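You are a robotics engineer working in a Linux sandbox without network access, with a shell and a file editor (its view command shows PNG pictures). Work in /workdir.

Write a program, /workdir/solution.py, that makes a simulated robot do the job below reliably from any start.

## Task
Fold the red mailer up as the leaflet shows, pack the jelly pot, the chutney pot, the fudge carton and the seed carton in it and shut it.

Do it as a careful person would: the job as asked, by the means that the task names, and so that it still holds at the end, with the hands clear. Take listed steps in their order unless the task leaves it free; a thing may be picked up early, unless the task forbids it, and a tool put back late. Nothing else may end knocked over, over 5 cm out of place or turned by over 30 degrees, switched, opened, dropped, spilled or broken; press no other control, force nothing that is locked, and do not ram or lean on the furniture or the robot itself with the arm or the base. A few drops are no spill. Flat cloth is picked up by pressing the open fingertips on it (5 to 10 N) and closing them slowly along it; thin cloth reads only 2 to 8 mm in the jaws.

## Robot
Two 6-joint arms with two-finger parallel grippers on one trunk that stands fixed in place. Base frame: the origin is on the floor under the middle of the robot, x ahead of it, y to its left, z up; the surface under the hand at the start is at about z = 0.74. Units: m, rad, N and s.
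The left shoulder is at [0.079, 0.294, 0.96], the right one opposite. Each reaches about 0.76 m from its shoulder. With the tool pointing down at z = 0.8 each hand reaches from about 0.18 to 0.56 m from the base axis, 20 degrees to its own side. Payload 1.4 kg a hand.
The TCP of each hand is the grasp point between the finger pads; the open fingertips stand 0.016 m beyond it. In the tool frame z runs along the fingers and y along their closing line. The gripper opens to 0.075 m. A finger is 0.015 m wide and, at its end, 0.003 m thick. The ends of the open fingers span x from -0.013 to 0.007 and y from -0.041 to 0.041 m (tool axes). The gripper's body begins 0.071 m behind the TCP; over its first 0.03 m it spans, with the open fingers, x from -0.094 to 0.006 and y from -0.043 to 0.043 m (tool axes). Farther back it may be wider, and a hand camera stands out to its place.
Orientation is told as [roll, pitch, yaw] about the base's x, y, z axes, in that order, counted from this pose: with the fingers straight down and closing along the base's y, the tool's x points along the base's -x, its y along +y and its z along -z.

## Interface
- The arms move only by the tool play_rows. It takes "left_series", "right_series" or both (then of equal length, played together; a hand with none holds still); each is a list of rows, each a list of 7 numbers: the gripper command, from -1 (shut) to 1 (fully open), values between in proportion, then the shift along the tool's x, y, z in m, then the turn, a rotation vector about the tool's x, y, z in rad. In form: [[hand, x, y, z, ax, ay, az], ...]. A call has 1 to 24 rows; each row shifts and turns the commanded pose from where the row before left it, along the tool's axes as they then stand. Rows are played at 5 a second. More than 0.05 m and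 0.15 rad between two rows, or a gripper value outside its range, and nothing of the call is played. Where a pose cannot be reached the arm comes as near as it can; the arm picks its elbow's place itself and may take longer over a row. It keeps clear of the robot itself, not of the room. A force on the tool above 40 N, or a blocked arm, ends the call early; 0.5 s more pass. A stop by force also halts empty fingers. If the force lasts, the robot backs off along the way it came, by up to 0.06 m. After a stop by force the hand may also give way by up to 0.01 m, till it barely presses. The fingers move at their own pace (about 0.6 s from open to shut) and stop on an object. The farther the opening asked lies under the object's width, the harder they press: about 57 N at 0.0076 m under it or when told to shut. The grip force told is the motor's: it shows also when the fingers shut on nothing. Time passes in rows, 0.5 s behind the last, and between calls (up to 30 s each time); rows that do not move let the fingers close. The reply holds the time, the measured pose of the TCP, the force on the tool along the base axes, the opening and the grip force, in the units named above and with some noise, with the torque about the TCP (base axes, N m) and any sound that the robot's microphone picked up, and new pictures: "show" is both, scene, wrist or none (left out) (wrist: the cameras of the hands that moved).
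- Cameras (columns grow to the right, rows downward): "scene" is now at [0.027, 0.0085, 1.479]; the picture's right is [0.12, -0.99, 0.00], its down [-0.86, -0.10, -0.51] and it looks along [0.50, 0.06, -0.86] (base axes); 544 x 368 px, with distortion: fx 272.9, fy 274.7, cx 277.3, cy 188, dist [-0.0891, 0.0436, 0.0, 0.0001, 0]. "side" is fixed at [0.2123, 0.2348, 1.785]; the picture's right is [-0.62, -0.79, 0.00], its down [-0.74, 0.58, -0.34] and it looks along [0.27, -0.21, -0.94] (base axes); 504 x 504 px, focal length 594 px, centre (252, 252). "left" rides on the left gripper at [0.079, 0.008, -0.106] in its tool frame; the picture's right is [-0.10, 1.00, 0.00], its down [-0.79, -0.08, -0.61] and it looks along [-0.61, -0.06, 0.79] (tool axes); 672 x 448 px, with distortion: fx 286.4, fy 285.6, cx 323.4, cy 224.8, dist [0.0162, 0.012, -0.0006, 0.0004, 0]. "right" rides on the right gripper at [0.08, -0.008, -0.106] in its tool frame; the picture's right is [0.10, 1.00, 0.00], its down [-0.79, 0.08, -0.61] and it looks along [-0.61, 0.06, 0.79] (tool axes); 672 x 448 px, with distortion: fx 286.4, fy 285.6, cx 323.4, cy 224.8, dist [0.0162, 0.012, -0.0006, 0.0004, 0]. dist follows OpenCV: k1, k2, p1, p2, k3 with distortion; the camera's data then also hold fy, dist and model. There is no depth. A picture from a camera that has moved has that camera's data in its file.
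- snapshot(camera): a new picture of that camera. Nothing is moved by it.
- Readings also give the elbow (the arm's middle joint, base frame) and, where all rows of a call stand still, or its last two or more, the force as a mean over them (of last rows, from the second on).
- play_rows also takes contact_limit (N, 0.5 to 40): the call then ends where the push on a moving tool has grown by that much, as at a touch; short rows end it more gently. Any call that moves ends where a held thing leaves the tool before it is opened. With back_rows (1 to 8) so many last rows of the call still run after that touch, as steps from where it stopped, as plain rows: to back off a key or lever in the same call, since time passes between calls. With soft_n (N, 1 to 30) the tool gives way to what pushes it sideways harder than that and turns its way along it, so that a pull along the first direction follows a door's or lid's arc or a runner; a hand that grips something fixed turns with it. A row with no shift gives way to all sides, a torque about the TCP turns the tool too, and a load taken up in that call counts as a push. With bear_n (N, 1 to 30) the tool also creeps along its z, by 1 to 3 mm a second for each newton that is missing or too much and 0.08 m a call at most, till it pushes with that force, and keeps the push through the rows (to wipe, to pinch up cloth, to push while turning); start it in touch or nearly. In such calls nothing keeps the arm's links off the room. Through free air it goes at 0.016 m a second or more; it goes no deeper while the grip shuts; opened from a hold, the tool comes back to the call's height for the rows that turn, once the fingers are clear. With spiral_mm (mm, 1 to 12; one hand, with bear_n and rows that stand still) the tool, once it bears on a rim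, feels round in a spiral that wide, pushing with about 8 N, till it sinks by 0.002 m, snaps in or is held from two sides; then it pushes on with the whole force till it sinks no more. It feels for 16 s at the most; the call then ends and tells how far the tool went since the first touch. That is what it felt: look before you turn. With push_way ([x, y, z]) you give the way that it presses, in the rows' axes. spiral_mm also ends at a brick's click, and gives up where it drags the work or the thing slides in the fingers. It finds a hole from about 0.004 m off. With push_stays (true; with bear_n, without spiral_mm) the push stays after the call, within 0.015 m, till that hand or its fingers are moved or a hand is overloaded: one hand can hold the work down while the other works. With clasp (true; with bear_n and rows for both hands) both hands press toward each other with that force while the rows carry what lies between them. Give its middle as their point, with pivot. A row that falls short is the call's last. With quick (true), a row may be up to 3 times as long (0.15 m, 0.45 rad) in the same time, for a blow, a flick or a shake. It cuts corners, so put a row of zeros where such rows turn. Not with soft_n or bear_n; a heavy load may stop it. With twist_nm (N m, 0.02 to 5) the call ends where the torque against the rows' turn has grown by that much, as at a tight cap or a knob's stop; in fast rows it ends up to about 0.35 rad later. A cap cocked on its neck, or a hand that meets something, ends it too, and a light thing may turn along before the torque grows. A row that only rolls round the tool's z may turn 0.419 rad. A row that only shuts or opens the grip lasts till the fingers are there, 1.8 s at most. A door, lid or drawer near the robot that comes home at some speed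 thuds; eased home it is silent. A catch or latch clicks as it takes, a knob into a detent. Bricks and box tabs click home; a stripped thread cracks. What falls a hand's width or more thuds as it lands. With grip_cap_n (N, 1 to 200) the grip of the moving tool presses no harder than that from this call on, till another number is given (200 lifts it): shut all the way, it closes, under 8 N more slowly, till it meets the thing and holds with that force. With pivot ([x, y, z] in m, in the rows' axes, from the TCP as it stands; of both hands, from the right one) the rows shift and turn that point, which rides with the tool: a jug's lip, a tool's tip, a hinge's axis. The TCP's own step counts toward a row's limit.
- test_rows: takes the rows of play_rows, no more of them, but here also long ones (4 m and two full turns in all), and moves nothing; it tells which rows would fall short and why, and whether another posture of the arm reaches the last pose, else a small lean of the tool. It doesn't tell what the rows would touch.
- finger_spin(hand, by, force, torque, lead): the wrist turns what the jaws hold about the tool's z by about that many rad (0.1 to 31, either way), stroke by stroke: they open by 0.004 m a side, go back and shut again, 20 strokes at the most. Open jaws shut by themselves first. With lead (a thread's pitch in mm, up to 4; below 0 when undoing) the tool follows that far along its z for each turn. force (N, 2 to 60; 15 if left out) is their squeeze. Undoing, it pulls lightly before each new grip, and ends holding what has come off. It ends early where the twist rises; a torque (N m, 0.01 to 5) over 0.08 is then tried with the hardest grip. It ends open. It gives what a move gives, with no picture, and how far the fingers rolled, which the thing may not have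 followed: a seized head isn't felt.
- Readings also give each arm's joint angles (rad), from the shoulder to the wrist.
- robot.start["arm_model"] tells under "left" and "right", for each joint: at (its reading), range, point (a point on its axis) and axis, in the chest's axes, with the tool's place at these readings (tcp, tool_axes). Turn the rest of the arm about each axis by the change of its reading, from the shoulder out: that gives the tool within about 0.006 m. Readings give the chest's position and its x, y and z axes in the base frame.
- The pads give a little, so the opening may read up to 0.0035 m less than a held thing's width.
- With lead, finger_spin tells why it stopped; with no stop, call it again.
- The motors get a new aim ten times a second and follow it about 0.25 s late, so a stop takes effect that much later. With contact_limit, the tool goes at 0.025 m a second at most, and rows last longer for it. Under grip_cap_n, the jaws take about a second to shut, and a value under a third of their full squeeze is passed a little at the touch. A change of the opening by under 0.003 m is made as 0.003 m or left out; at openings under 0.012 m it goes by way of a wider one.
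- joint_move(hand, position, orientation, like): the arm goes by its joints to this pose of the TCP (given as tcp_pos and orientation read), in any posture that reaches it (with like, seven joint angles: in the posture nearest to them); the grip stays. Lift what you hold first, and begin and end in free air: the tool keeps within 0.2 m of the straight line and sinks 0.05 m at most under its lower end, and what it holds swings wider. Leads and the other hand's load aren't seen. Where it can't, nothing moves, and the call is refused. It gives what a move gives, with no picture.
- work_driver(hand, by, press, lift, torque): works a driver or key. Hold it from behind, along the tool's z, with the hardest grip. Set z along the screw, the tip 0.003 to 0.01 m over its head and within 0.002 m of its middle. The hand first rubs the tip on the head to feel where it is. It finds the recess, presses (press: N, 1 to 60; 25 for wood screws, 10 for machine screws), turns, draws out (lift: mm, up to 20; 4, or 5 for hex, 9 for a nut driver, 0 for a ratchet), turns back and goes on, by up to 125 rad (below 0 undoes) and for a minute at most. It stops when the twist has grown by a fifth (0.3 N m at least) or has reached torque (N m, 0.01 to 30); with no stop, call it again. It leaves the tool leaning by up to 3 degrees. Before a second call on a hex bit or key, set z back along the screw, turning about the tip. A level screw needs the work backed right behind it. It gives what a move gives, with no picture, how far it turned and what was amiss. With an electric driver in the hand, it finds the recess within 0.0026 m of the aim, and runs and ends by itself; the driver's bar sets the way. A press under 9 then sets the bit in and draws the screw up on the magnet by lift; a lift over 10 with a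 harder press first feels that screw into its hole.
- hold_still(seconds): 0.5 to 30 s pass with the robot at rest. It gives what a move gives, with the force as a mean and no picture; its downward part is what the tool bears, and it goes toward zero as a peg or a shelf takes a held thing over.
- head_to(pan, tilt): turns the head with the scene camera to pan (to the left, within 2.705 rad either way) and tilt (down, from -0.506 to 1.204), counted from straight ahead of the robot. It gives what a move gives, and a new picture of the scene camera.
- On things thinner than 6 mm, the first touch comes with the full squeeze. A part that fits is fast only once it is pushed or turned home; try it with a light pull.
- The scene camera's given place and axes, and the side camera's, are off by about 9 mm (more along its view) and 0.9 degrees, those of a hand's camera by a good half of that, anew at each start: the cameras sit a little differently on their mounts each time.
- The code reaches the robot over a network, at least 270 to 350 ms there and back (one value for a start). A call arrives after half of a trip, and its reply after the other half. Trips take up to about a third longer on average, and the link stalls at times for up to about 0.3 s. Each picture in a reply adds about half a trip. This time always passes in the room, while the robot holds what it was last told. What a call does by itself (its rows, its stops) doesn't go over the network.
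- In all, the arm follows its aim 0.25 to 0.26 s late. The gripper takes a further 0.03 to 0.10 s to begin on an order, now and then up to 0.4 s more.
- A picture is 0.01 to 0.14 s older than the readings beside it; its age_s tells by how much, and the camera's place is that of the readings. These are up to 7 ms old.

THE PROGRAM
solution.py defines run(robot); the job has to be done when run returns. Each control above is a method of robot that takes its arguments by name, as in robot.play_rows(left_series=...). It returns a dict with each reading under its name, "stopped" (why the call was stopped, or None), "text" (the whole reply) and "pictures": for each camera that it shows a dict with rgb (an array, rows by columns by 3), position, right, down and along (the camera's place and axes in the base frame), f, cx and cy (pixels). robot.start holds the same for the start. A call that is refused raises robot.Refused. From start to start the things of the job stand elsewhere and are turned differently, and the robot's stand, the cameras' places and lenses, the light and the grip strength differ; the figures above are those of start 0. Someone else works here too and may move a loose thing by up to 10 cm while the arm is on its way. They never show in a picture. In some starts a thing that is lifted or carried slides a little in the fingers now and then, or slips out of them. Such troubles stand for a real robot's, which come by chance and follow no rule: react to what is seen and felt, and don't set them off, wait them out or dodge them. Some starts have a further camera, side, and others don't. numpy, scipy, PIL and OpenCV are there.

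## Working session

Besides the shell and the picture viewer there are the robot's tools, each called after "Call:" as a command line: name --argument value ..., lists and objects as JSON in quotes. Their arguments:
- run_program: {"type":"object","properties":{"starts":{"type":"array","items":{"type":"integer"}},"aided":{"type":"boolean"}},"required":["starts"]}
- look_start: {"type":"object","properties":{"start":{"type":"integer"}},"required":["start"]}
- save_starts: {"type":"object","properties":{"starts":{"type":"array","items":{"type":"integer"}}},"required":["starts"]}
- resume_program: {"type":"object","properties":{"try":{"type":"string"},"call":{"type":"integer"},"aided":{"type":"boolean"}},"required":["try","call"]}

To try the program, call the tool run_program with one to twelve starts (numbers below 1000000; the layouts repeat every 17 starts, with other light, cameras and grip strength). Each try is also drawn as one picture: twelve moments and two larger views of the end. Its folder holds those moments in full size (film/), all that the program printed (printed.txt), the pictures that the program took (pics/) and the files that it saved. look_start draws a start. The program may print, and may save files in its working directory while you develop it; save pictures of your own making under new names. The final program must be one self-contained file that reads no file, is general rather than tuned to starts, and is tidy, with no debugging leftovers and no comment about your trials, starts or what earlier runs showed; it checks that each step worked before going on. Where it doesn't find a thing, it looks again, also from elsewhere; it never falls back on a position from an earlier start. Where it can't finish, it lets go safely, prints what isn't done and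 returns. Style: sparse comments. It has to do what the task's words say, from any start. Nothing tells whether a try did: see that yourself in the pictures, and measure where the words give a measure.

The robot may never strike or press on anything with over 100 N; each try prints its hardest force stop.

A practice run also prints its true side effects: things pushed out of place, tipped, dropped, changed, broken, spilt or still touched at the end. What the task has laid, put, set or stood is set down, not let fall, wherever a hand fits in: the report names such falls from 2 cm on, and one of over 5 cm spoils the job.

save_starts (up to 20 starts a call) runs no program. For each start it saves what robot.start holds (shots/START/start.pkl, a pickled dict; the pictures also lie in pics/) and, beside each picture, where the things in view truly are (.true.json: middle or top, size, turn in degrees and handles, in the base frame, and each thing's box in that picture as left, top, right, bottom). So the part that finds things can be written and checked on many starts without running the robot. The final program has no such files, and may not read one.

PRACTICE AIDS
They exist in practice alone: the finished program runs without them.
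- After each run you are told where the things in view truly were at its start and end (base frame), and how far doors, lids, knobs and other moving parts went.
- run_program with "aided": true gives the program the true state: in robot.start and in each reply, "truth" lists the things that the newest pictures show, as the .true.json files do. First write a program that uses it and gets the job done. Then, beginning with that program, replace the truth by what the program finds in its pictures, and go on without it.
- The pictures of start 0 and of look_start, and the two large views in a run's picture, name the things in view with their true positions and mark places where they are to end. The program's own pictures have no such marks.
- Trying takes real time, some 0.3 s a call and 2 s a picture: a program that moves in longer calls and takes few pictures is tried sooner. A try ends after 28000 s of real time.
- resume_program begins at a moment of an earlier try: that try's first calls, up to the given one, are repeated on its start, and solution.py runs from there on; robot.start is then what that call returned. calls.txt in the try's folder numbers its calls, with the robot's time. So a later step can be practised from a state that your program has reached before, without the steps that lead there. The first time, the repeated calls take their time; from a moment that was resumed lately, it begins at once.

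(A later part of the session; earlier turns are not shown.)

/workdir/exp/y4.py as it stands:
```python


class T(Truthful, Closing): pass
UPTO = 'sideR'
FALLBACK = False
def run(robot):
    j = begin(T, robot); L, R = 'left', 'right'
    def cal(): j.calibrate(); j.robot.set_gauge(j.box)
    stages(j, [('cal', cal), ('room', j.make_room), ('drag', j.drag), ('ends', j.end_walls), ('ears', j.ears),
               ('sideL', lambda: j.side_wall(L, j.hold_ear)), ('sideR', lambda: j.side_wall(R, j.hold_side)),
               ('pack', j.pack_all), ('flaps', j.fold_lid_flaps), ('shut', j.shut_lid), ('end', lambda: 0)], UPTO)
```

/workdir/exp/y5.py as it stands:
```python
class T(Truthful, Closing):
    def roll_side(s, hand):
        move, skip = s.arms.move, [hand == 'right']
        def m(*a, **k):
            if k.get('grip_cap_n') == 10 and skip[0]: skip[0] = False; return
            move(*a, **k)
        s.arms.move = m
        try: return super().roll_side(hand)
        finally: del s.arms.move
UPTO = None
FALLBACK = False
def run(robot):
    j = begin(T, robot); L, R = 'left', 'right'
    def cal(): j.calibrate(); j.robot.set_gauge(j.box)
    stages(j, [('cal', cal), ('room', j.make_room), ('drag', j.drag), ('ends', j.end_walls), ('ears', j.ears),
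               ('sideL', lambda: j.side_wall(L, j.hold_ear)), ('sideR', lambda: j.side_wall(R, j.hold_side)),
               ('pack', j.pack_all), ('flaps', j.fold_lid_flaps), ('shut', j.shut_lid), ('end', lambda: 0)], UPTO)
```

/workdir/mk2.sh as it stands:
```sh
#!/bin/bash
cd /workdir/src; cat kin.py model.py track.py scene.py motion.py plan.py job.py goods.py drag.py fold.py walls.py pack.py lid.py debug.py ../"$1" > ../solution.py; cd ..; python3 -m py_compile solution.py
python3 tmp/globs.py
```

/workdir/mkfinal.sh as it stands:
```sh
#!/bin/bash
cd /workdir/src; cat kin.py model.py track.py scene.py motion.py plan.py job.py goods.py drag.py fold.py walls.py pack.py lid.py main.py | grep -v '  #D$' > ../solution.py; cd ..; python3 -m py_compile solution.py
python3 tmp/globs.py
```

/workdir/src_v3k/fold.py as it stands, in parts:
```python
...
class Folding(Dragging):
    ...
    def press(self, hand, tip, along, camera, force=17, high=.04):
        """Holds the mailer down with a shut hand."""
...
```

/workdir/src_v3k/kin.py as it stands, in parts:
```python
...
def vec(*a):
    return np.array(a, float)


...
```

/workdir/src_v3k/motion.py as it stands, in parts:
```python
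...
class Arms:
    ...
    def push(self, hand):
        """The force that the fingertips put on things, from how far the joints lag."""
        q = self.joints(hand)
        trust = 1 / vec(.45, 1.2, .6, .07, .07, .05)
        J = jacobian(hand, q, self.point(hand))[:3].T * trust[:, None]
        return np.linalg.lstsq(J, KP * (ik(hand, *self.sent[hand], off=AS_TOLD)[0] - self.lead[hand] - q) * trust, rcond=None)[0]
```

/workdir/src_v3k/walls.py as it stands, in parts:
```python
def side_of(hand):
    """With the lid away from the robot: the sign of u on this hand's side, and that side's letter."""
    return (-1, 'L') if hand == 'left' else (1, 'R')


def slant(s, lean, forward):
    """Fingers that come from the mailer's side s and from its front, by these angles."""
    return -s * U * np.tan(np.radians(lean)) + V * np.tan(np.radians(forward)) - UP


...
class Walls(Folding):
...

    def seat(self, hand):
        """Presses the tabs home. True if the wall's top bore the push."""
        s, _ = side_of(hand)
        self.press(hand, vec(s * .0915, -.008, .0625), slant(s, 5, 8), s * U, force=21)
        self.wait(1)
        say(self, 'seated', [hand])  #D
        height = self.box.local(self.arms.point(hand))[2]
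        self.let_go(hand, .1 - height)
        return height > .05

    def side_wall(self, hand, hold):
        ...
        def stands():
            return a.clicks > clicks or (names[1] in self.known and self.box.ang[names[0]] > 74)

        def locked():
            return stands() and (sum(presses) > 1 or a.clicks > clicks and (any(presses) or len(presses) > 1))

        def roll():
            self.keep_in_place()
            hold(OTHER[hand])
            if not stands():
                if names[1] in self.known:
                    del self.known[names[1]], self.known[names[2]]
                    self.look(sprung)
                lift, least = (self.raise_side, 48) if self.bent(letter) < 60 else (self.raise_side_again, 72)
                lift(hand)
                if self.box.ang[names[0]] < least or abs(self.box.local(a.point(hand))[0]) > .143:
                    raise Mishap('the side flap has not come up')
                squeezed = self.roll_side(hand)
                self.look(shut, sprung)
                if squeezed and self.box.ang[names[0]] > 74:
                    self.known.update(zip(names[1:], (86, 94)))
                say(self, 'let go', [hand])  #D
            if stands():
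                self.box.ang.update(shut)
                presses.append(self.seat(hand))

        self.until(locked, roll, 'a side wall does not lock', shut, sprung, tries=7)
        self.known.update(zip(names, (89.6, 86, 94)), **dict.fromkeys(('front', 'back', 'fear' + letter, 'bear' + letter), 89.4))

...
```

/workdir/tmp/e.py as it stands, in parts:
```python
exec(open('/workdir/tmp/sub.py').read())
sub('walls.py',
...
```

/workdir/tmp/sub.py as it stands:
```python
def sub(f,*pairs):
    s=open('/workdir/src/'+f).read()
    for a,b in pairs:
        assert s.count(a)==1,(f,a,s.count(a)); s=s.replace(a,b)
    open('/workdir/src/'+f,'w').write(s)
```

```bash
cd /workdir && cp -r src src_v3k_bak 2>/dev/null; python3 - <<'E'
exec(open('/workdir/tmp/sub.py').read())
sub('walls.py',
('''    def seat(self, hand):
        """Presses the tabs home. True if the wall's top bore the push."""
        s, _ = side_of(hand)
        self.press(hand, vec(s * .0915, -.008, .0625), slant(s, 5, 8), s * U, force=21)''',
'''    def seat(self, hand, slips):
        """Presses the tabs home, farther out for each slip off the wall's top. True if the top bore the push."""
        s, _ = side_of(hand)
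        self.press(hand, vec(s * (.0915 + .0018 * slips), -.008, .0625), slant(s, 5, 8), s * U, force=21)'''),
('''            return stands() and (sum(presses) > 1 or a.clicks > clicks and (any(presses) or len(presses) > 1))''',
'''            return stands() and sum(presses) >= (1 if a.clicks > clicks else 2)'''),
('''presses.append(self.seat(hand))''','''presses.append(self.seat(hand, presses.count(False)))'''),
('''shut, sprung, tries=7)''','''shut, sprung, tries=8)'''))
E
diff src/walls.py src_v3k/walls.py; cat src/debug.py | head -150
```

```text
259,260c259,260
<     def seat(self, hand, slips):
<         """Presses the tabs home, farther out for each slip off the wall's top. True if the top bore the push."""
---
>     def seat(self, hand):
>         """Presses the tabs home. True if the wall's top bore the push."""
262c262
<         self.press(hand, vec(s * (.0915 + .0018 * slips), -.008, .0625), slant(s, 5, 8), s * U, force=21)
---
>         self.press(hand, vec(s * .0915, -.008, .0625), slant(s, 5, 8), s * U, force=21)
278c278
<             return stands() and sum(presses) >= (1 if a.clicks > clicks else 2)
---
>             return stands() and (sum(presses) > 1 or a.clicks > clicks and (any(presses) or len(presses) > 1))
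298c298
<                 presses.append(self.seat(hand, presses.count(False)))
---
>                 presses.append(self.seat(hand))
300c300
<         self.until(locked, roll, 'a side wall does not lock', shut, sprung, tries=8)
---
>         self.until(locked, roll, 'a side wall does not lock', shut, sprung, tries=7)


import time, pickle, os, traceback, glob
np.set_printoptions(precision=3, suppress=True, linewidth=200)
STD = ('t:', 'left_', 'right_', 'chest', 'head', 'left joints', 'right joints', 'stops so far')
TRUE_NAME = {'front': 'front wall', 'back': 'back wall', 'lid': 'lid', 'tuck': 'tuck flap'}
for _n, _s in (('R', 'right'), ('L', 'left')):
    for _a, _b in (('fear', 'front ear'), ('bear', 'back ear'), ('outer', 'outer wall'), ('top', 'wall top'), ('inner', 'inner wall'), ('wing', 'lid wing')):
        TRUE_NAME[_a + _n] = _s + ' ' + _b
_print, AGAIN, SPY = print, [], []


def print(*a, show=False):
    """Details go to log.txt; only headlines to the reply."""
    with open('log.txt', 'a') as f: _print(*a, file=f)
    if show: _print(*a)
    if str(a[0]).startswith('Trying'): AGAIN.append(SPY[0].n)


def _plain(v):
    if isinstance(v, (Mailer, Table)): return (type(v).__name__, v.__dict__)
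    return v


class Spy:
    """Wraps the robot: logs replies and keeps the truth."""
    def __init__(s, robot):
        s._r = robot; s.start = robot.start; s.Refused = robot.Refused; s.T = {}; s.n = 0; s.t = 0; s.job = None; s.told = {}; s.gauge = (np.eye(3), np.zeros(3), 0); s.fresh = set(); s.wrong = []
        s.note(robot.start, 'start'); SPY.append(s)
    def note(s, r, name):
        for t in r.get('truth') or []: s.T[t['name']] = t; s.fresh.add(t['name'])
        s.t = r.get('t', s.t)
        r = dict(r); r['text'] = r.get('text', '')[:400] if r.get('stopped') else ''; r.pop('arm_model', None)
        with open('log.pkl', 'ab') as f: pickle.dump(dict(n=s.n, call=name, r=r), f)
        if s.job: s.keep()
    def keep(s, **more):
        a = s.job.arms; keep = {k: _plain(v) for k, v in s.job.__dict__.items() if k not in ('robot', 'arms')}
        d = dict(t=s.t, n=s.n, arms=(a.aim, a.sent, a.lead, a.gap), trail=a.trail, clicks=a.clicks, T=s.T, job=keep, off=OFF, gauge=s.gauge, **more)
        with open('state.pkl', 'ab') as f: pickle.dump(d, f)
        if 'mark' in more:
            with open(f"mark_{s.t:.1f}.pkl", 'wb') as f: pickle.dump({**d, 'tcp': [a.now[h + '_tcp_pos'] for h in SIDE]}, f)
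    def __getattr__(s, name):
        f = getattr(s._r, name)
        def g(**kw):
            r = f(**kw); s.n += 1; s.note(r, name)
            if name in ('play_rows', 'hold_still'):
                extra = [l[:150] for l in r['text'].split('\n') if l and not l.startswith(STD)]
                if extra: print(f'  >>#{s.n}', extra)
            return r
        return g
    def ang(s):
        return {k: s.T['red mailer ' + v]['now'] for k, v in TRUE_NAME.items() if 'red mailer ' + v in s.T}
    def true(s, p): return s.gauge[0] @ np.asarray(p, float) + s.gauge[1]
    def mailer(s):
        t = s.T['red mailer']; yaw = t['yaw'] + s.gauge[2]; tilt = t['tilt'] if t['tilt'] > 6 else 0
        o = s.true(vec(*t['centre'][:2], TABLE)) - rz(yaw) @ V * .059 * (1 - cd(tilt))
        return Mailer(o, yaw, {**s.ang(), 'base': tilt})
    def set_gauge(s, m):
        if 'red mailer' in s.T:
            t = s.T['red mailer']; d = wrap(m.yaw - t['yaw'], 180); s.gauge = (rz(d), m.o - rz(d) @ vec(*t['centre'][:2], TABLE), d)
    def angles(s):
        new = {k: a for k, a in s.ang().items() if abs(a - s.told.get(k, 0)) > 1.4}; s.told.update(new)
        return ' '.join(f"{k}={a:.0f}" for k, a in new.items())


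def say(job, tag='', hands=SIDE, at=TIP, show=False):
    s, a, m = job.robot, job.arms, job.box
    o = f'#{s.n} {tag} '
    for h in hands:
        o += f"{h[0]}{np.round(m.local(a.point(h, at)) * 1e3).astype(int)} F{np.round(m.R.T @ a.push(h), 1)} g{a.opening(h) * 1e3:.0f} "
    if 'red mailer' in s.T:
        t = s.T['red mailer']
        o += f"| M{np.round(m.local(s.true(t['centre'])) * 1e3).astype(int)} y{wrap(t['yaw'] + s.gauge[2] - m.yaw, 180):.0f} t{t['tilt']} | {s.angles()}"
    print(o, show=show)


def begin(cls, robot):
    """When resumed: takes up the state that the earlier try had at that moment."""
    j = cls(Spy(robot)); j.robot.job = j; t = robot.start['t']
    if t > .3:
        names = [f for dt in (0, .1, -.1) for pat in ('marks/*', 'runs/*/mark') for f in sorted(glob.glob(f'/workdir/{pat}_{t + dt:.1f}.pkl'))[::-1]]
        ds = [pickle.load(open(f, 'rb')) for f in names]
        d = next(d for d in ds if np.abs(np.array(d['tcp']) - [robot.start[h + '_tcp_pos'] for h in SIDE]).max() < .002)
        j.arms.trail, j.arms.clicks = d['trail'], d['clicks']
        j.arms.aim, j.arms.sent, j.arms.lead, j.arms.gap = d['arms']; j.robot.T = {**d['T'], **j.robot.T}; j.robot.gauge = d['gauge']; j.robot.n = d['n']; j.resumed = d['mark']
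        for c in OFF: OFF[c][:] = d['off'][c]
        for k, v in d['job'].items():
            if isinstance(v, tuple) and v and isinstance(v[0], str) and v[0] in ('Mailer', 'Table'):
                o = object.__new__(globals()[v[0]]); o.__dict__.update(v[1]); v = o
            if k != 'resumed': setattr(j, k, v)
        if d.get('synthetic'):
            j.arms = Arms(j.robot); j.box = j.robot.mailer()
        j.robot.angles()
    return j


def stages(j, steps, upto=None):
    """Runs (name, function) steps, from the resumed one on; marks a moment to resume at before each."""
    names = [n for n, _ in steps]; t0 = time.time(); heads = []
    try:
        for name, f in steps[names.index(j.resumed) if getattr(j, 'resumed', None) else 0:]:
            j.wait(.5); j.robot.keep(mark=name); heads.append(f'{name}@{j.robot.n}'); print('==', heads[-1])
            f()
            if name == upto: break
    except Exception as e:
        print(traceback.format_exc()); heads.append(f'FAILED #{j.robot.n} {e!r}')
    print(' '.join(heads), f'| again {AGAIN} wrong {j.robot.wrong} t {j.robot.t:.0f} real {time.time() - t0:.0f}', ' '.join(f'{k}={a:.0f}' for k, a in j.robot.ang().items() if abs(a) > 2), show=True)


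class Truthful:
    """Runs the tracker, logs its errors and, with FALLBACK, replaces what is badly wrong by the truth."""
    def look(s, *guesses):
        prior = s.box; r = s.robot; r.fresh = set(); t0 = time.process_time()
        super().look(*guesses)
        free, *others = guesses or [{}]
        if 'red mailer' not in r.T:
            r.keep(look=free, others=others, truth=_plain(s.box), prior=_plain(prior), fresh=set())
            print(f"  look#{r.n} share {s.box.share:.2f}", s.box.o[:2], f'{s.box.yaw:.1f}', ' '.join(f'{k}={a:.0f}' for k, a in s.box.ang.items() if abs(a - prior.ang[k]) > 3)); return
        T, m = r.mailer(), s.box
        fresh = {k for k, v in TRUE_NAME.items() if 'red mailer ' + v in r.fresh} | {'base'}
        r.keep(look=free, others=others, truth=_plain(T), prior=_plain(prior), fresh=fresh)
        d, y = T.local(m.o) * 1e3, wrap(m.yaw - T.yaw, 180)
        bad = {k: m.ang[k] - T.ang[k] for k in fresh if abs(m.ang[k] - T.ang[k]) > 6}
        wrong = [k for k, e in bad.items() if abs(e) > 16 and k[:3] not in ('top', 'inn')]; lost = np.abs(d).max() > 7 or abs(y) > 4
        print(f"  look#{r.n} d[{d[0]:.0f} {d[1]:.0f}] y{y:.1f} sh{m.share:.2f} {time.process_time() - t0:.0f}s", ' '.join(f'{k}={T.ang[k]:.0f}{e:+.0f}' for k, e in bad.items()), 'WRONG' * bool(wrong or lost))
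        if wrong or lost:
            r.wrong.append(r.n)
            if FALLBACK: s.box = Mailer(*((T.o, T.yaw) if lost else (m.o, m.yaw)), {**m.ang, **{k: T.ang[k] for k in (fresh if lost else bad)}})
FALLBACK = True
```

```bash
cd /workdir && sed -i "s/^UPTO = .*/UPTO = 'sideL'/" exp/y4.py && ./mk2.sh exp/y4.py
```

```text
undefined globals []
```

Call:
resume_program --try "095_start331" --call 385 --aided true

```text
start 331: the program ran to its end; ended at 906 s after 71 calls; force stops 0; side effects: gift mailer right back ear is still touched; picture: runs/096_start331/film.png
truly, at the start (base frame, m): red mailer middle [0.421, 0.074, 0.741], turned -48.0 degrees; jelly pot middle [0.365, 0.292, 0.756], turned -144.0 degrees; red mailer inside top [0.424, 0.077, 0.743], turned -48.0 degrees; chutney pot middle [0.322, 0.499, 0.756], turned 95.0 degrees; fudge carton middle [0.319, -0.263, 0.75], turned -34.0 degrees; seed carton middle [0.497, -0.318, 0.749], turned -112.0 degrees; red mailer front wall middle [0.356, 0.016, 0.741], turned to 0.0 degrees (shut 90.0, open 0.0); red mailer right front ear middle [0.44, -0.078, 0.741], turned to -0.0 degrees (shut 90.0, open 0.0); red mailer left back ear middle [0.402, 0.226, 0.741], turned to 0.0 degrees (shut 90.0, open 0.0); red mailer left wall top middle [0.312, 0.197, 0.741], turned to 0.0 degrees (shut 90.0, open 0.0); red mailer left outer wall middle [0.333, 0.173, 0.741], turned to -0.0 degrees (shut 90.0, open 0.0); red mailer left inner wall middle [0.29, 0.221, 0.741], turned to 0.0 degrees (shut 90.0, open 0.0); red mailer left lid wing middle [0.477, 0.276, 0.741], turned to 0.0 degrees (shut 90.0, open 0.0); red mailer left front ear middle [0.273, 0.111, 0.741], turned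 to -0.0 degrees (shut 90.0, open 0.0); red mailer back wall middle [0.487, 0.133, 0.741], turned to -0.0 degrees (shut 90.0, open 0.0); red mailer right outer wall middle [0.51, -0.025, 0.741], turned to -0.0 degrees (shut 90.0, open 0.0)
truly, at the end (base frame, m): red mailer middle [0.418, -0.007, 0.741], turned -90.0 degrees; jelly pot middle [0.434, 0.447, 0.756], turned -120.0 degrees; red mailer inside top [0.422, -0.007, 0.743], turned -90.0 degrees; seed carton middle [0.402, -0.454, 0.749], turned 156.0 degrees; red mailer right back ear middle [0.452, -0.107, 0.769], turned to 90.4 degrees (shut 90.0, open 0.0); red mailer right front ear middle [0.384, -0.103, 0.77], turned to 98.6 degrees (shut 90.0, open 0.0); red mailer right outer wall middle [0.419, -0.14, 0.742], turned to 0.6 degrees (shut 90.0, open 0.0); red mailer left wall top middle [0.418, 0.093, 0.799], turned to 93.6 degrees (shut 90.0, open 0.0); red mailer right wall top middle [0.419, -0.172, 0.742], turned to 0.9 degrees (shut 90.0, open 0.0); red mailer left inner wall middle [0.418, 0.089, 0.771], turned to 85.7 degrees (shut 90.0, open 0.0); red mailer left outer wall middle [0.418, 0.096, 0.771], turned to 89.5 degrees (shut 90.0, open 0.0); red mailer left front ear middle [0.384, 0.093, 0.77], turned to 89.5 degrees (shut 90.0, open 0.0); red mailer left lid wing middle [0.494, 0.106, 0.856], turned to 0.1 degrees (shut 90.0, open 0.0); red mailer left back ear middle [0.451, 0.093, 0.769], turned to 89.5 degrees (shut 90.0, open 0.0); red mailer right lid wing middle [0.495, -0.12, 0.856], turned to 0.2 degrees (shut 90.0, open 0.0); red mailer right inner wall middle [0.419, -0.204, 0.743], turned to 0.7 degrees (shut 90.0, open 0.0)
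truly, parts that move: red mailer front wall turns from 90 (shut) to 0 (open) degrees: 0 at the start, 0 to 144.1 on the way, 86.6 at the end; red mailer right front ear turns from 90 (shut) to 0 (open) degrees: -0 at the start, -21.7 to 167 on the way, 98.6 at the end; red mailer left back ear turns from 90 (shut) to 0 (open) degrees: 0 at the start, -6.5 to 150.8 on the way, 89.5 at the end; red mailer left wall top turns from 90 (shut) to 0 (open) degrees: 0 at the start, 0 to 98.8 on the way, 93.6 at the end; red mailer left outer wall turns from 90 (shut) to 0 (open) degrees: -0 at the start, -0 to 90.4 on the way, 89.5 at the end; red mailer left inner wall turns from 90 (shut) to 0 (open) degrees: 0 at the start, 0 to 108.4 on the way, 85.7 at the end; red mailer left lid wing turns from 90 (shut) to 0 (open) degrees: 0 at the start, 0 to 0.2 on the way, 0.1 at the end; red mailer left front ear turns from 90 (shut) to 0 (open) degrees: -0 at the start, -21.7 to 168 on the way, 89.5 at the end
sideL@386 | again [] wrong [] t 904 real 181 front=87 back=90 lid=-17 fearR=99 bearR=90 fearL=90 bearL=90 outerL=90 topL=94 innerL=86
```

```bash
cd /workdir && tail -12 runs/096_start331/log.txt | cut -c1-220
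```

```text
#436 squeeze 0.014 l[-104   -2   19] F[ 0.6 -0.4  1.4] g14 | M[-5 -2  2] y-0 t0 | 
#437 squeeze 0 l[-105   -2   20] F[-0.4 -0.4  1.8] g8 | M[-3 -2  2] y-0 t0 | 
#438 squeeze 0 l[-105   -2   20] F[-0.3 -0.4  1.7] g8 | M[-3 -2  2] y-0 t0 | 
  >>#439 ['heard: click, click']
#440 dragged l[-105   -2   12] F[ -0.9   3.9 -14.1] g9 | M[-4 -2  2] y-0 t0 | topL=81 innerL=99
  look#445 d[2 3] y0.7 sh0.50 1s innerL=98+20 topL=81-29 fearL=90+12 
#445 let go l[-105  -38   79] F[ 0.1 -0.5  0.9] g32 | M[-2 -3  2] y-1 t0 | 
  look#449 d[1 2] y1.0 sh0.54 0s fearL=90+11 
#451 press l[-91 -14  56] F[ -0.3  -0.7 -17.2] g0 | M[-1 -2  2] y-1 t0 | topL=95 innerL=86
#452 seated l[-92 -14  56] F[ -0.3  -0.7 -17.4] g0 | M[-1 -2  1] y-1 t0 | 
  look#456 d[1 3] y1.0 sh0.51 1s innerL=86+8 topL=94-8 outerL=90+7 fearL=90+13 
sideL@386 | again [] wrong [] t 904 real 181 front=87 back=90 lid=-17 fearR=99 bearR=90 fearL=90 bearL=90 outerL=90 topL=94 innerL=86
```

```bash
cd /workdir && python3 - <<'E'
s=open('exp/y4.py').read().replace("class T(Truthful, Closing): pass","class T(Truthful, Closing):\n    def seat(s, hand, slips): return super().seat(hand, slips - 3)").replace("UPTO = 'sideL'","UPTO = 'sideR'")
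open('exp/y5.py','w').write(s)
E
./mk2.sh exp/y5.py
```

```text
undefined globals []
```

Call:
resume_program --try "095_start331" --call 385 --aided true

```text
start 331: the program ran to its end; ended at 1123 s after 203 calls; force stops 0; side effects: gift mailer left side is still touched; gift mailer left inner is still touched; picture: runs/097_start331/film.png
truly, at the start (base frame, m): red mailer middle [0.421, 0.074, 0.741], turned -48.0 degrees; jelly pot middle [0.365, 0.292, 0.756], turned -144.0 degrees; red mailer inside top [0.424, 0.077, 0.743], turned -48.0 degrees; chutney pot middle [0.322, 0.499, 0.756], turned 95.0 degrees; fudge carton middle [0.319, -0.263, 0.75], turned -34.0 degrees; seed carton middle [0.497, -0.318, 0.749], turned -112.0 degrees; red mailer front wall middle [0.356, 0.016, 0.741], turned to 0.0 degrees (shut 90.0, open 0.0); red mailer right front ear middle [0.44, -0.078, 0.741], turned to -0.0 degrees (shut 90.0, open 0.0); red mailer left back ear middle [0.402, 0.226, 0.741], turned to 0.0 degrees (shut 90.0, open 0.0); red mailer left wall top middle [0.312, 0.197, 0.741], turned to 0.0 degrees (shut 90.0, open 0.0); red mailer left outer wall middle [0.333, 0.173, 0.741], turned to -0.0 degrees (shut 90.0, open 0.0); red mailer left inner wall middle [0.29, 0.221, 0.741], turned to 0.0 degrees (shut 90.0, open 0.0); red mailer left lid wing middle [0.477, 0.276, 0.741], turned to 0.0 degrees (shut 90.0, open 0.0); red mailer left front ear middle [0.273, 0.111, 0.741], turned to -0.0 degrees (shut 90.0, open 0.0); red mailer back wall middle [0.487, 0.133, 0.741], turned to -0.0 degrees (shut 90.0, open 0.0); red mailer right outer wall middle [0.51, -0.025, 0.741], turned to -0.0 degrees (shut 90.0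, open 0.0)
truly, at the end (base frame, m): red mailer middle [0.464, 0.0, 0.742], turned -95.0 degrees; jelly pot middle [0.434, 0.447, 0.756], turned -120.0 degrees; red mailer inside top [0.468, -0.001, 0.743], turned -95.0 degrees; fudge carton middle [0.3, -0.526, 0.75], turned -43.0 degrees; seed carton middle [0.402, -0.454, 0.749], turned 156.0 degrees; red mailer left outer wall middle [0.472, 0.103, 0.771], turned to 89.6 degrees (shut 90.0, open 0.0); red mailer left inner wall middle [0.472, 0.096, 0.771], turned to 87.9 degrees (shut 90.0, open 0.0); red mailer left wall top middle [0.472, 0.099, 0.799], turned to 92.6 degrees (shut 90.0, open 0.0); red mailer left front ear middle [0.439, 0.102, 0.769], turned to 89.5 degrees (shut 90.0, open 0.0); red mailer left back ear middle [0.505, 0.097, 0.769], turned to 89.5 degrees (shut 90.0, open 0.0); red mailer right wall top middle [0.456, -0.1, 0.799], turned to 93.7 degrees (shut 90.0, open 0.0); red mailer right lid wing middle [0.53, -0.119, 0.856], turned to 0.2 degrees (shut 90.0, open 0.0); red mailer right inner wall middle [0.456, -0.097, 0.771], turned to 85.6 degrees (shut 90.0, open 0.0); red mailer right outer wall middle [0.456, -0.104, 0.771], turned to 89.5 degrees (shut 90.0, open 0.0); red mailer front wall middle [0.405, 0.004, 0.77], turned to 89.5 degrees (shut 90.0, open 0.0); red mailer left lid wing middle [0.548, 0.107, 0.856], turned to 0.1 degrees (shut 90.0, open 0.0)
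truly, parts that move: red mailer front wall turns from 90 (shut) to 0 (open) degrees: 0 at the start, 0 to 90.1 on the way, 89.5 at the end; red mailer right front ear turns from 90 (shut) to 0 (open) degrees: -0 at the start, -0 to 98.9 on the way, 89.5 at the end; red mailer left back ear turns from 90 (shut) to 0 (open) degrees: 0 at the start, 0 to 90 on the way, 89.5 at the end; red mailer left wall top turns from 90 (shut) to 0 (open) degrees: 0 at the start, 0 to 98.7 on the way, 92.6 at the end; red mailer left outer wall turns from 90 (shut) to 0 (open) degrees: -0 at the start, -0 to 90.4 on the way, 89.6 at the end; red mailer left inner wall turns from 90 (shut) to 0 (open) degrees: 0 at the start, 0 to 109.3 on the way, 87.9 at the end; red mailer left lid wing turns from 90 (shut) to 0 (open) degrees: 0 at the start, 0 to 0.1 on the way, 0.1 at the end; red mailer left front ear turns from 90 (shut) to 0 (open) degrees: -0 at the start, -0 to 99.5 on the way, 89.5 at the end
sideL@386 sideR@488 | again [] wrong [] t 1121 real 595 front=90 back=89 lid=-15 fearR=90 bearR=90 outerR=90 topR=94 innerR=86 fearL=90 bearL=90 outerL=90 topL=93 innerL=88
```

```bash
cd /workdir && grep -E 'press|seated|look|dragged|Trying|>>' runs/097_start331/log.txt | cut -c1-200
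```

```text
  look#392 d[2 0] y0.1 sh0.71 0s  
  look#400 d[1 3] y0.3 sh0.64 0s  
  look#408 d[1 1] y0.7 sh0.64 1s  
  look#416 d[0 3] y-0.1 sh0.56 0s  
  look#420 d[-0 1] y0.1 sh0.53 1s  
  >>#424 ['stopped in row 2 (left hand): the held thing left the tool; the commanded pose is now the measured one']
  >>#426 ['stopped in row 2 (left hand): the held thing left the tool; the commanded pose is now the measured one']
  >>#431 ['heard: click, click']
#432 dragged l[-102    4   11] F[ -0.8   3.8 -14.6] g9 | M[-1  1  2] y-0 t0 | topL=82 innerL=99
  look#437 d[1 2] y0.2 sh0.45 7s fearL=90+11 topL=82-29 innerL=98+19 
  look#441 d[0 3] y0.5 sh0.50 3s fearL=90+10 
#443 press l[-94 -49  18] F[-1.5 -0.3 -1.8] g0 | M[-6 -4  2] y-1 t0 | front=88 bearR=89
#444 seated l[-94 -49  18] F[-1.5 -0.3 -1.8] g0 | M[-6 -4  2] y-1 t0 | 
  look#448 d[1 4] y0.7 sh0.49 6s outerL=90+8 fearL=90+10 
  look#452 d[1 2] y1.0 sh0.59 0s fearL=90+9 
#456 press l[-92 -47  18] F[-1.9 -0.4 -3.3] g0 | M[-4 -3  1] y-1 t0 | 
#457 seated l[-92 -47  18] F[-1.9 -0.3 -3.9] g0 | M[-4 -3  1] y-1 t0 | 
  look#461 d[1 4] y0.3 sh0.50 1s outerL=90+8 fearL=90+8 
  look#465 d[2 2] y0.6 sh0.59 0s fearL=90+7 
#469 press l[-92 -47  19] F[-2.1 -0.4 -2.5] g0 | M[-4 -2  2] y-1 t0 | 
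#470 seated l[-92 -47  19] F[-2.1 -0.4 -2.5] g0 | M[-4 -2  2] y-1 t0 | 
  look#474 d[1 2] y0.7 sh0.50 5s outerL=90+8 fearL=90+7 
  look#478 d[1 1] y0.7 sh0.57 0s  
#482 press l[-90 -14  57] F[ -0.4  -0.4 -18.3] g0 | M[-1 -1  2] y-1 t0 | bearR=87 topL=94 innerL=86
#483 seated l[-90 -14  57] F[ -0.4  -0.4 -18.4] g0 | M[-1 -1  2] y-1 t0 | 
  look#487 d[1 2] y0.8 sh0.52 1s outerL=90+8 topL=93-7 innerL=86+8 
  look#494 d[-0 2] y-0.3 sh0.69 3s topL=93-7 innerL=87+7 
  look#496 d[-0 3] y-0.6 sh0.73 0s  
  look#499 d[-1 3] y-0.2 sh0.71 0s topL=93-7 innerL=87+7 
  look#505 d[0 5] y-1.0 sh0.62 0s topL=93-7 innerL=87+7 
  look#515 d[-0 1] y0.1 sh0.53 0s topL=93-7 innerL=87+7 
  look#519 d[-1 1] y0.7 sh0.43 4s topL=93-7 innerL=87+7 
  >>#523 ['stopped in row 2 (right hand): the held thing left the tool; the commanded pose is now the measured one']
  >>#525 ['stopped in row 2 (right hand): the held thing left the tool; the commanded pose is now the measured one']
  >>#530 ['heard: click, click']
#531 dragged r[105   4   8] F[  1.    3.5 -13.8] g9 | M[4 0 2] y0 t0 | topR=81 innerR=99
  look#536 d[-2 3] y0.3 sh0.67 1s topL=93-7 fearR=90+10 innerL=87+7 innerR=98-11 
  look#540 d[-2 3] y0.7 sh0.61 0s topL=93-7 fearR=90+8 innerL=87+7 
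#544 press r[ 93 -51  10] F[ 1.9  0.1 -3.1] g0 | M[ 6 -6  2] y-1 t0 | 
#545 seated r[ 93 -51  10] F[ 1.8  0.1 -3.3] g0 | M[ 6 -6  2] y-1 t0 | 
  look#549 d[-1 3] y-0.3 sh0.56 1s topL=93-7 outerR=90+8 innerL=88+6 
  look#553 d[-1 3] y-0.2 sh0.61 0s topL=93-7 innerL=88+6 
#557 press r[ 91 -46  10] F[ 2.4 -0.3 -3. ] g0 | M[ 6 -6  2] y-1 t0 | front=89 topL=92 innerL=88
#558 seated r[ 91 -46  10] F[ 2.4 -0.3 -2.8] g0 | M[ 6 -6  2] y-1 t0 | 
  look#562 d[-1 4] y-0.4 sh0.57 1s topL=93-7 outerR=90+8 innerL=88+6 
  look#566 d[-2 4] y-0.3 sh0.60 0s topL=93-7 innerL=88+6 
#570 press r[ 92 -50   9] F[ 2.5 -0.4 -0.6] g0 | M[ 5 -6  2] y-1 t0 | 
#571 seated r[ 92 -50   9] F[ 2.5 -0.4 -0.5] g0 | M[ 5 -6  2] y-1 t0 | 
  look#575 d[-2 3] y0.5 sh0.57 1s topL=93-7 outerR=90+8 innerL=88+6 
  look#579 d[-2 3] y0.9 sh0.62 0s topL=93-7 innerL=88+6 
#583 press r[ 91 -12  56] F[  0.5  -0.6 -17.6] g0 | M[ 2 -3  2] y-1 t0 | topR=95 innerR=86
#584 seated r[ 91 -12  56] F[  0.4  -0.6 -17.4] g0 | M[ 2 -3  2] y-1 t0 | 
  look#588 d[-1 3] y0.4 sh0.53 1s topR=94-8 topL=93-7 outerR=90+9 innerL=88+6 innerR=86+8 
```

```bash
cd /workdir && rm -rf src_v3k_bak && ./mkfinal.sh && python3 tmp/undef.py; diff solution.py final_094.py; cp solution.py final_098.py; cp -r src src_v3l; wc -l solution.py
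```

```text
undefined globals []
unused globals ['run']
unused methods []
unknown self attrs []
1829,1830c1829,1830
<     def seat(self, hand, slips):
<         """Presses the tabs home, farther out for each slip off the wall's top. True if the top bore the push."""
---
>     def seat(self, hand):
>         """Presses the tabs home. True if the wall's top bore the push."""
1832c1832
<         self.press(hand, vec(s * (.0915 + .0018 * slips), -.008, .0625), slant(s, 5, 8), s * U, force=21)
---
>         self.press(hand, vec(s * .0915, -.008, .0625), slant(s, 5, 8), s * U, force=21)
1847c1847
<             return stands() and sum(presses) >= (1 if a.clicks > clicks else 2)
---
>             return stands() and (sum(presses) > 1 or a.clicks > clicks and (any(presses) or len(presses) > 1))
1866c1866
<                 presses.append(self.seat(hand, presses.count(False)))
---
>                 presses.append(self.seat(hand))
1868c1868
<         self.until(locked, roll, 'a side wall does not lock', shut, sprung, tries=8)
---
>         self.until(locked, roll, 'a side wall does not lock', shut, sprung, tries=7)
2088 solution.py
```

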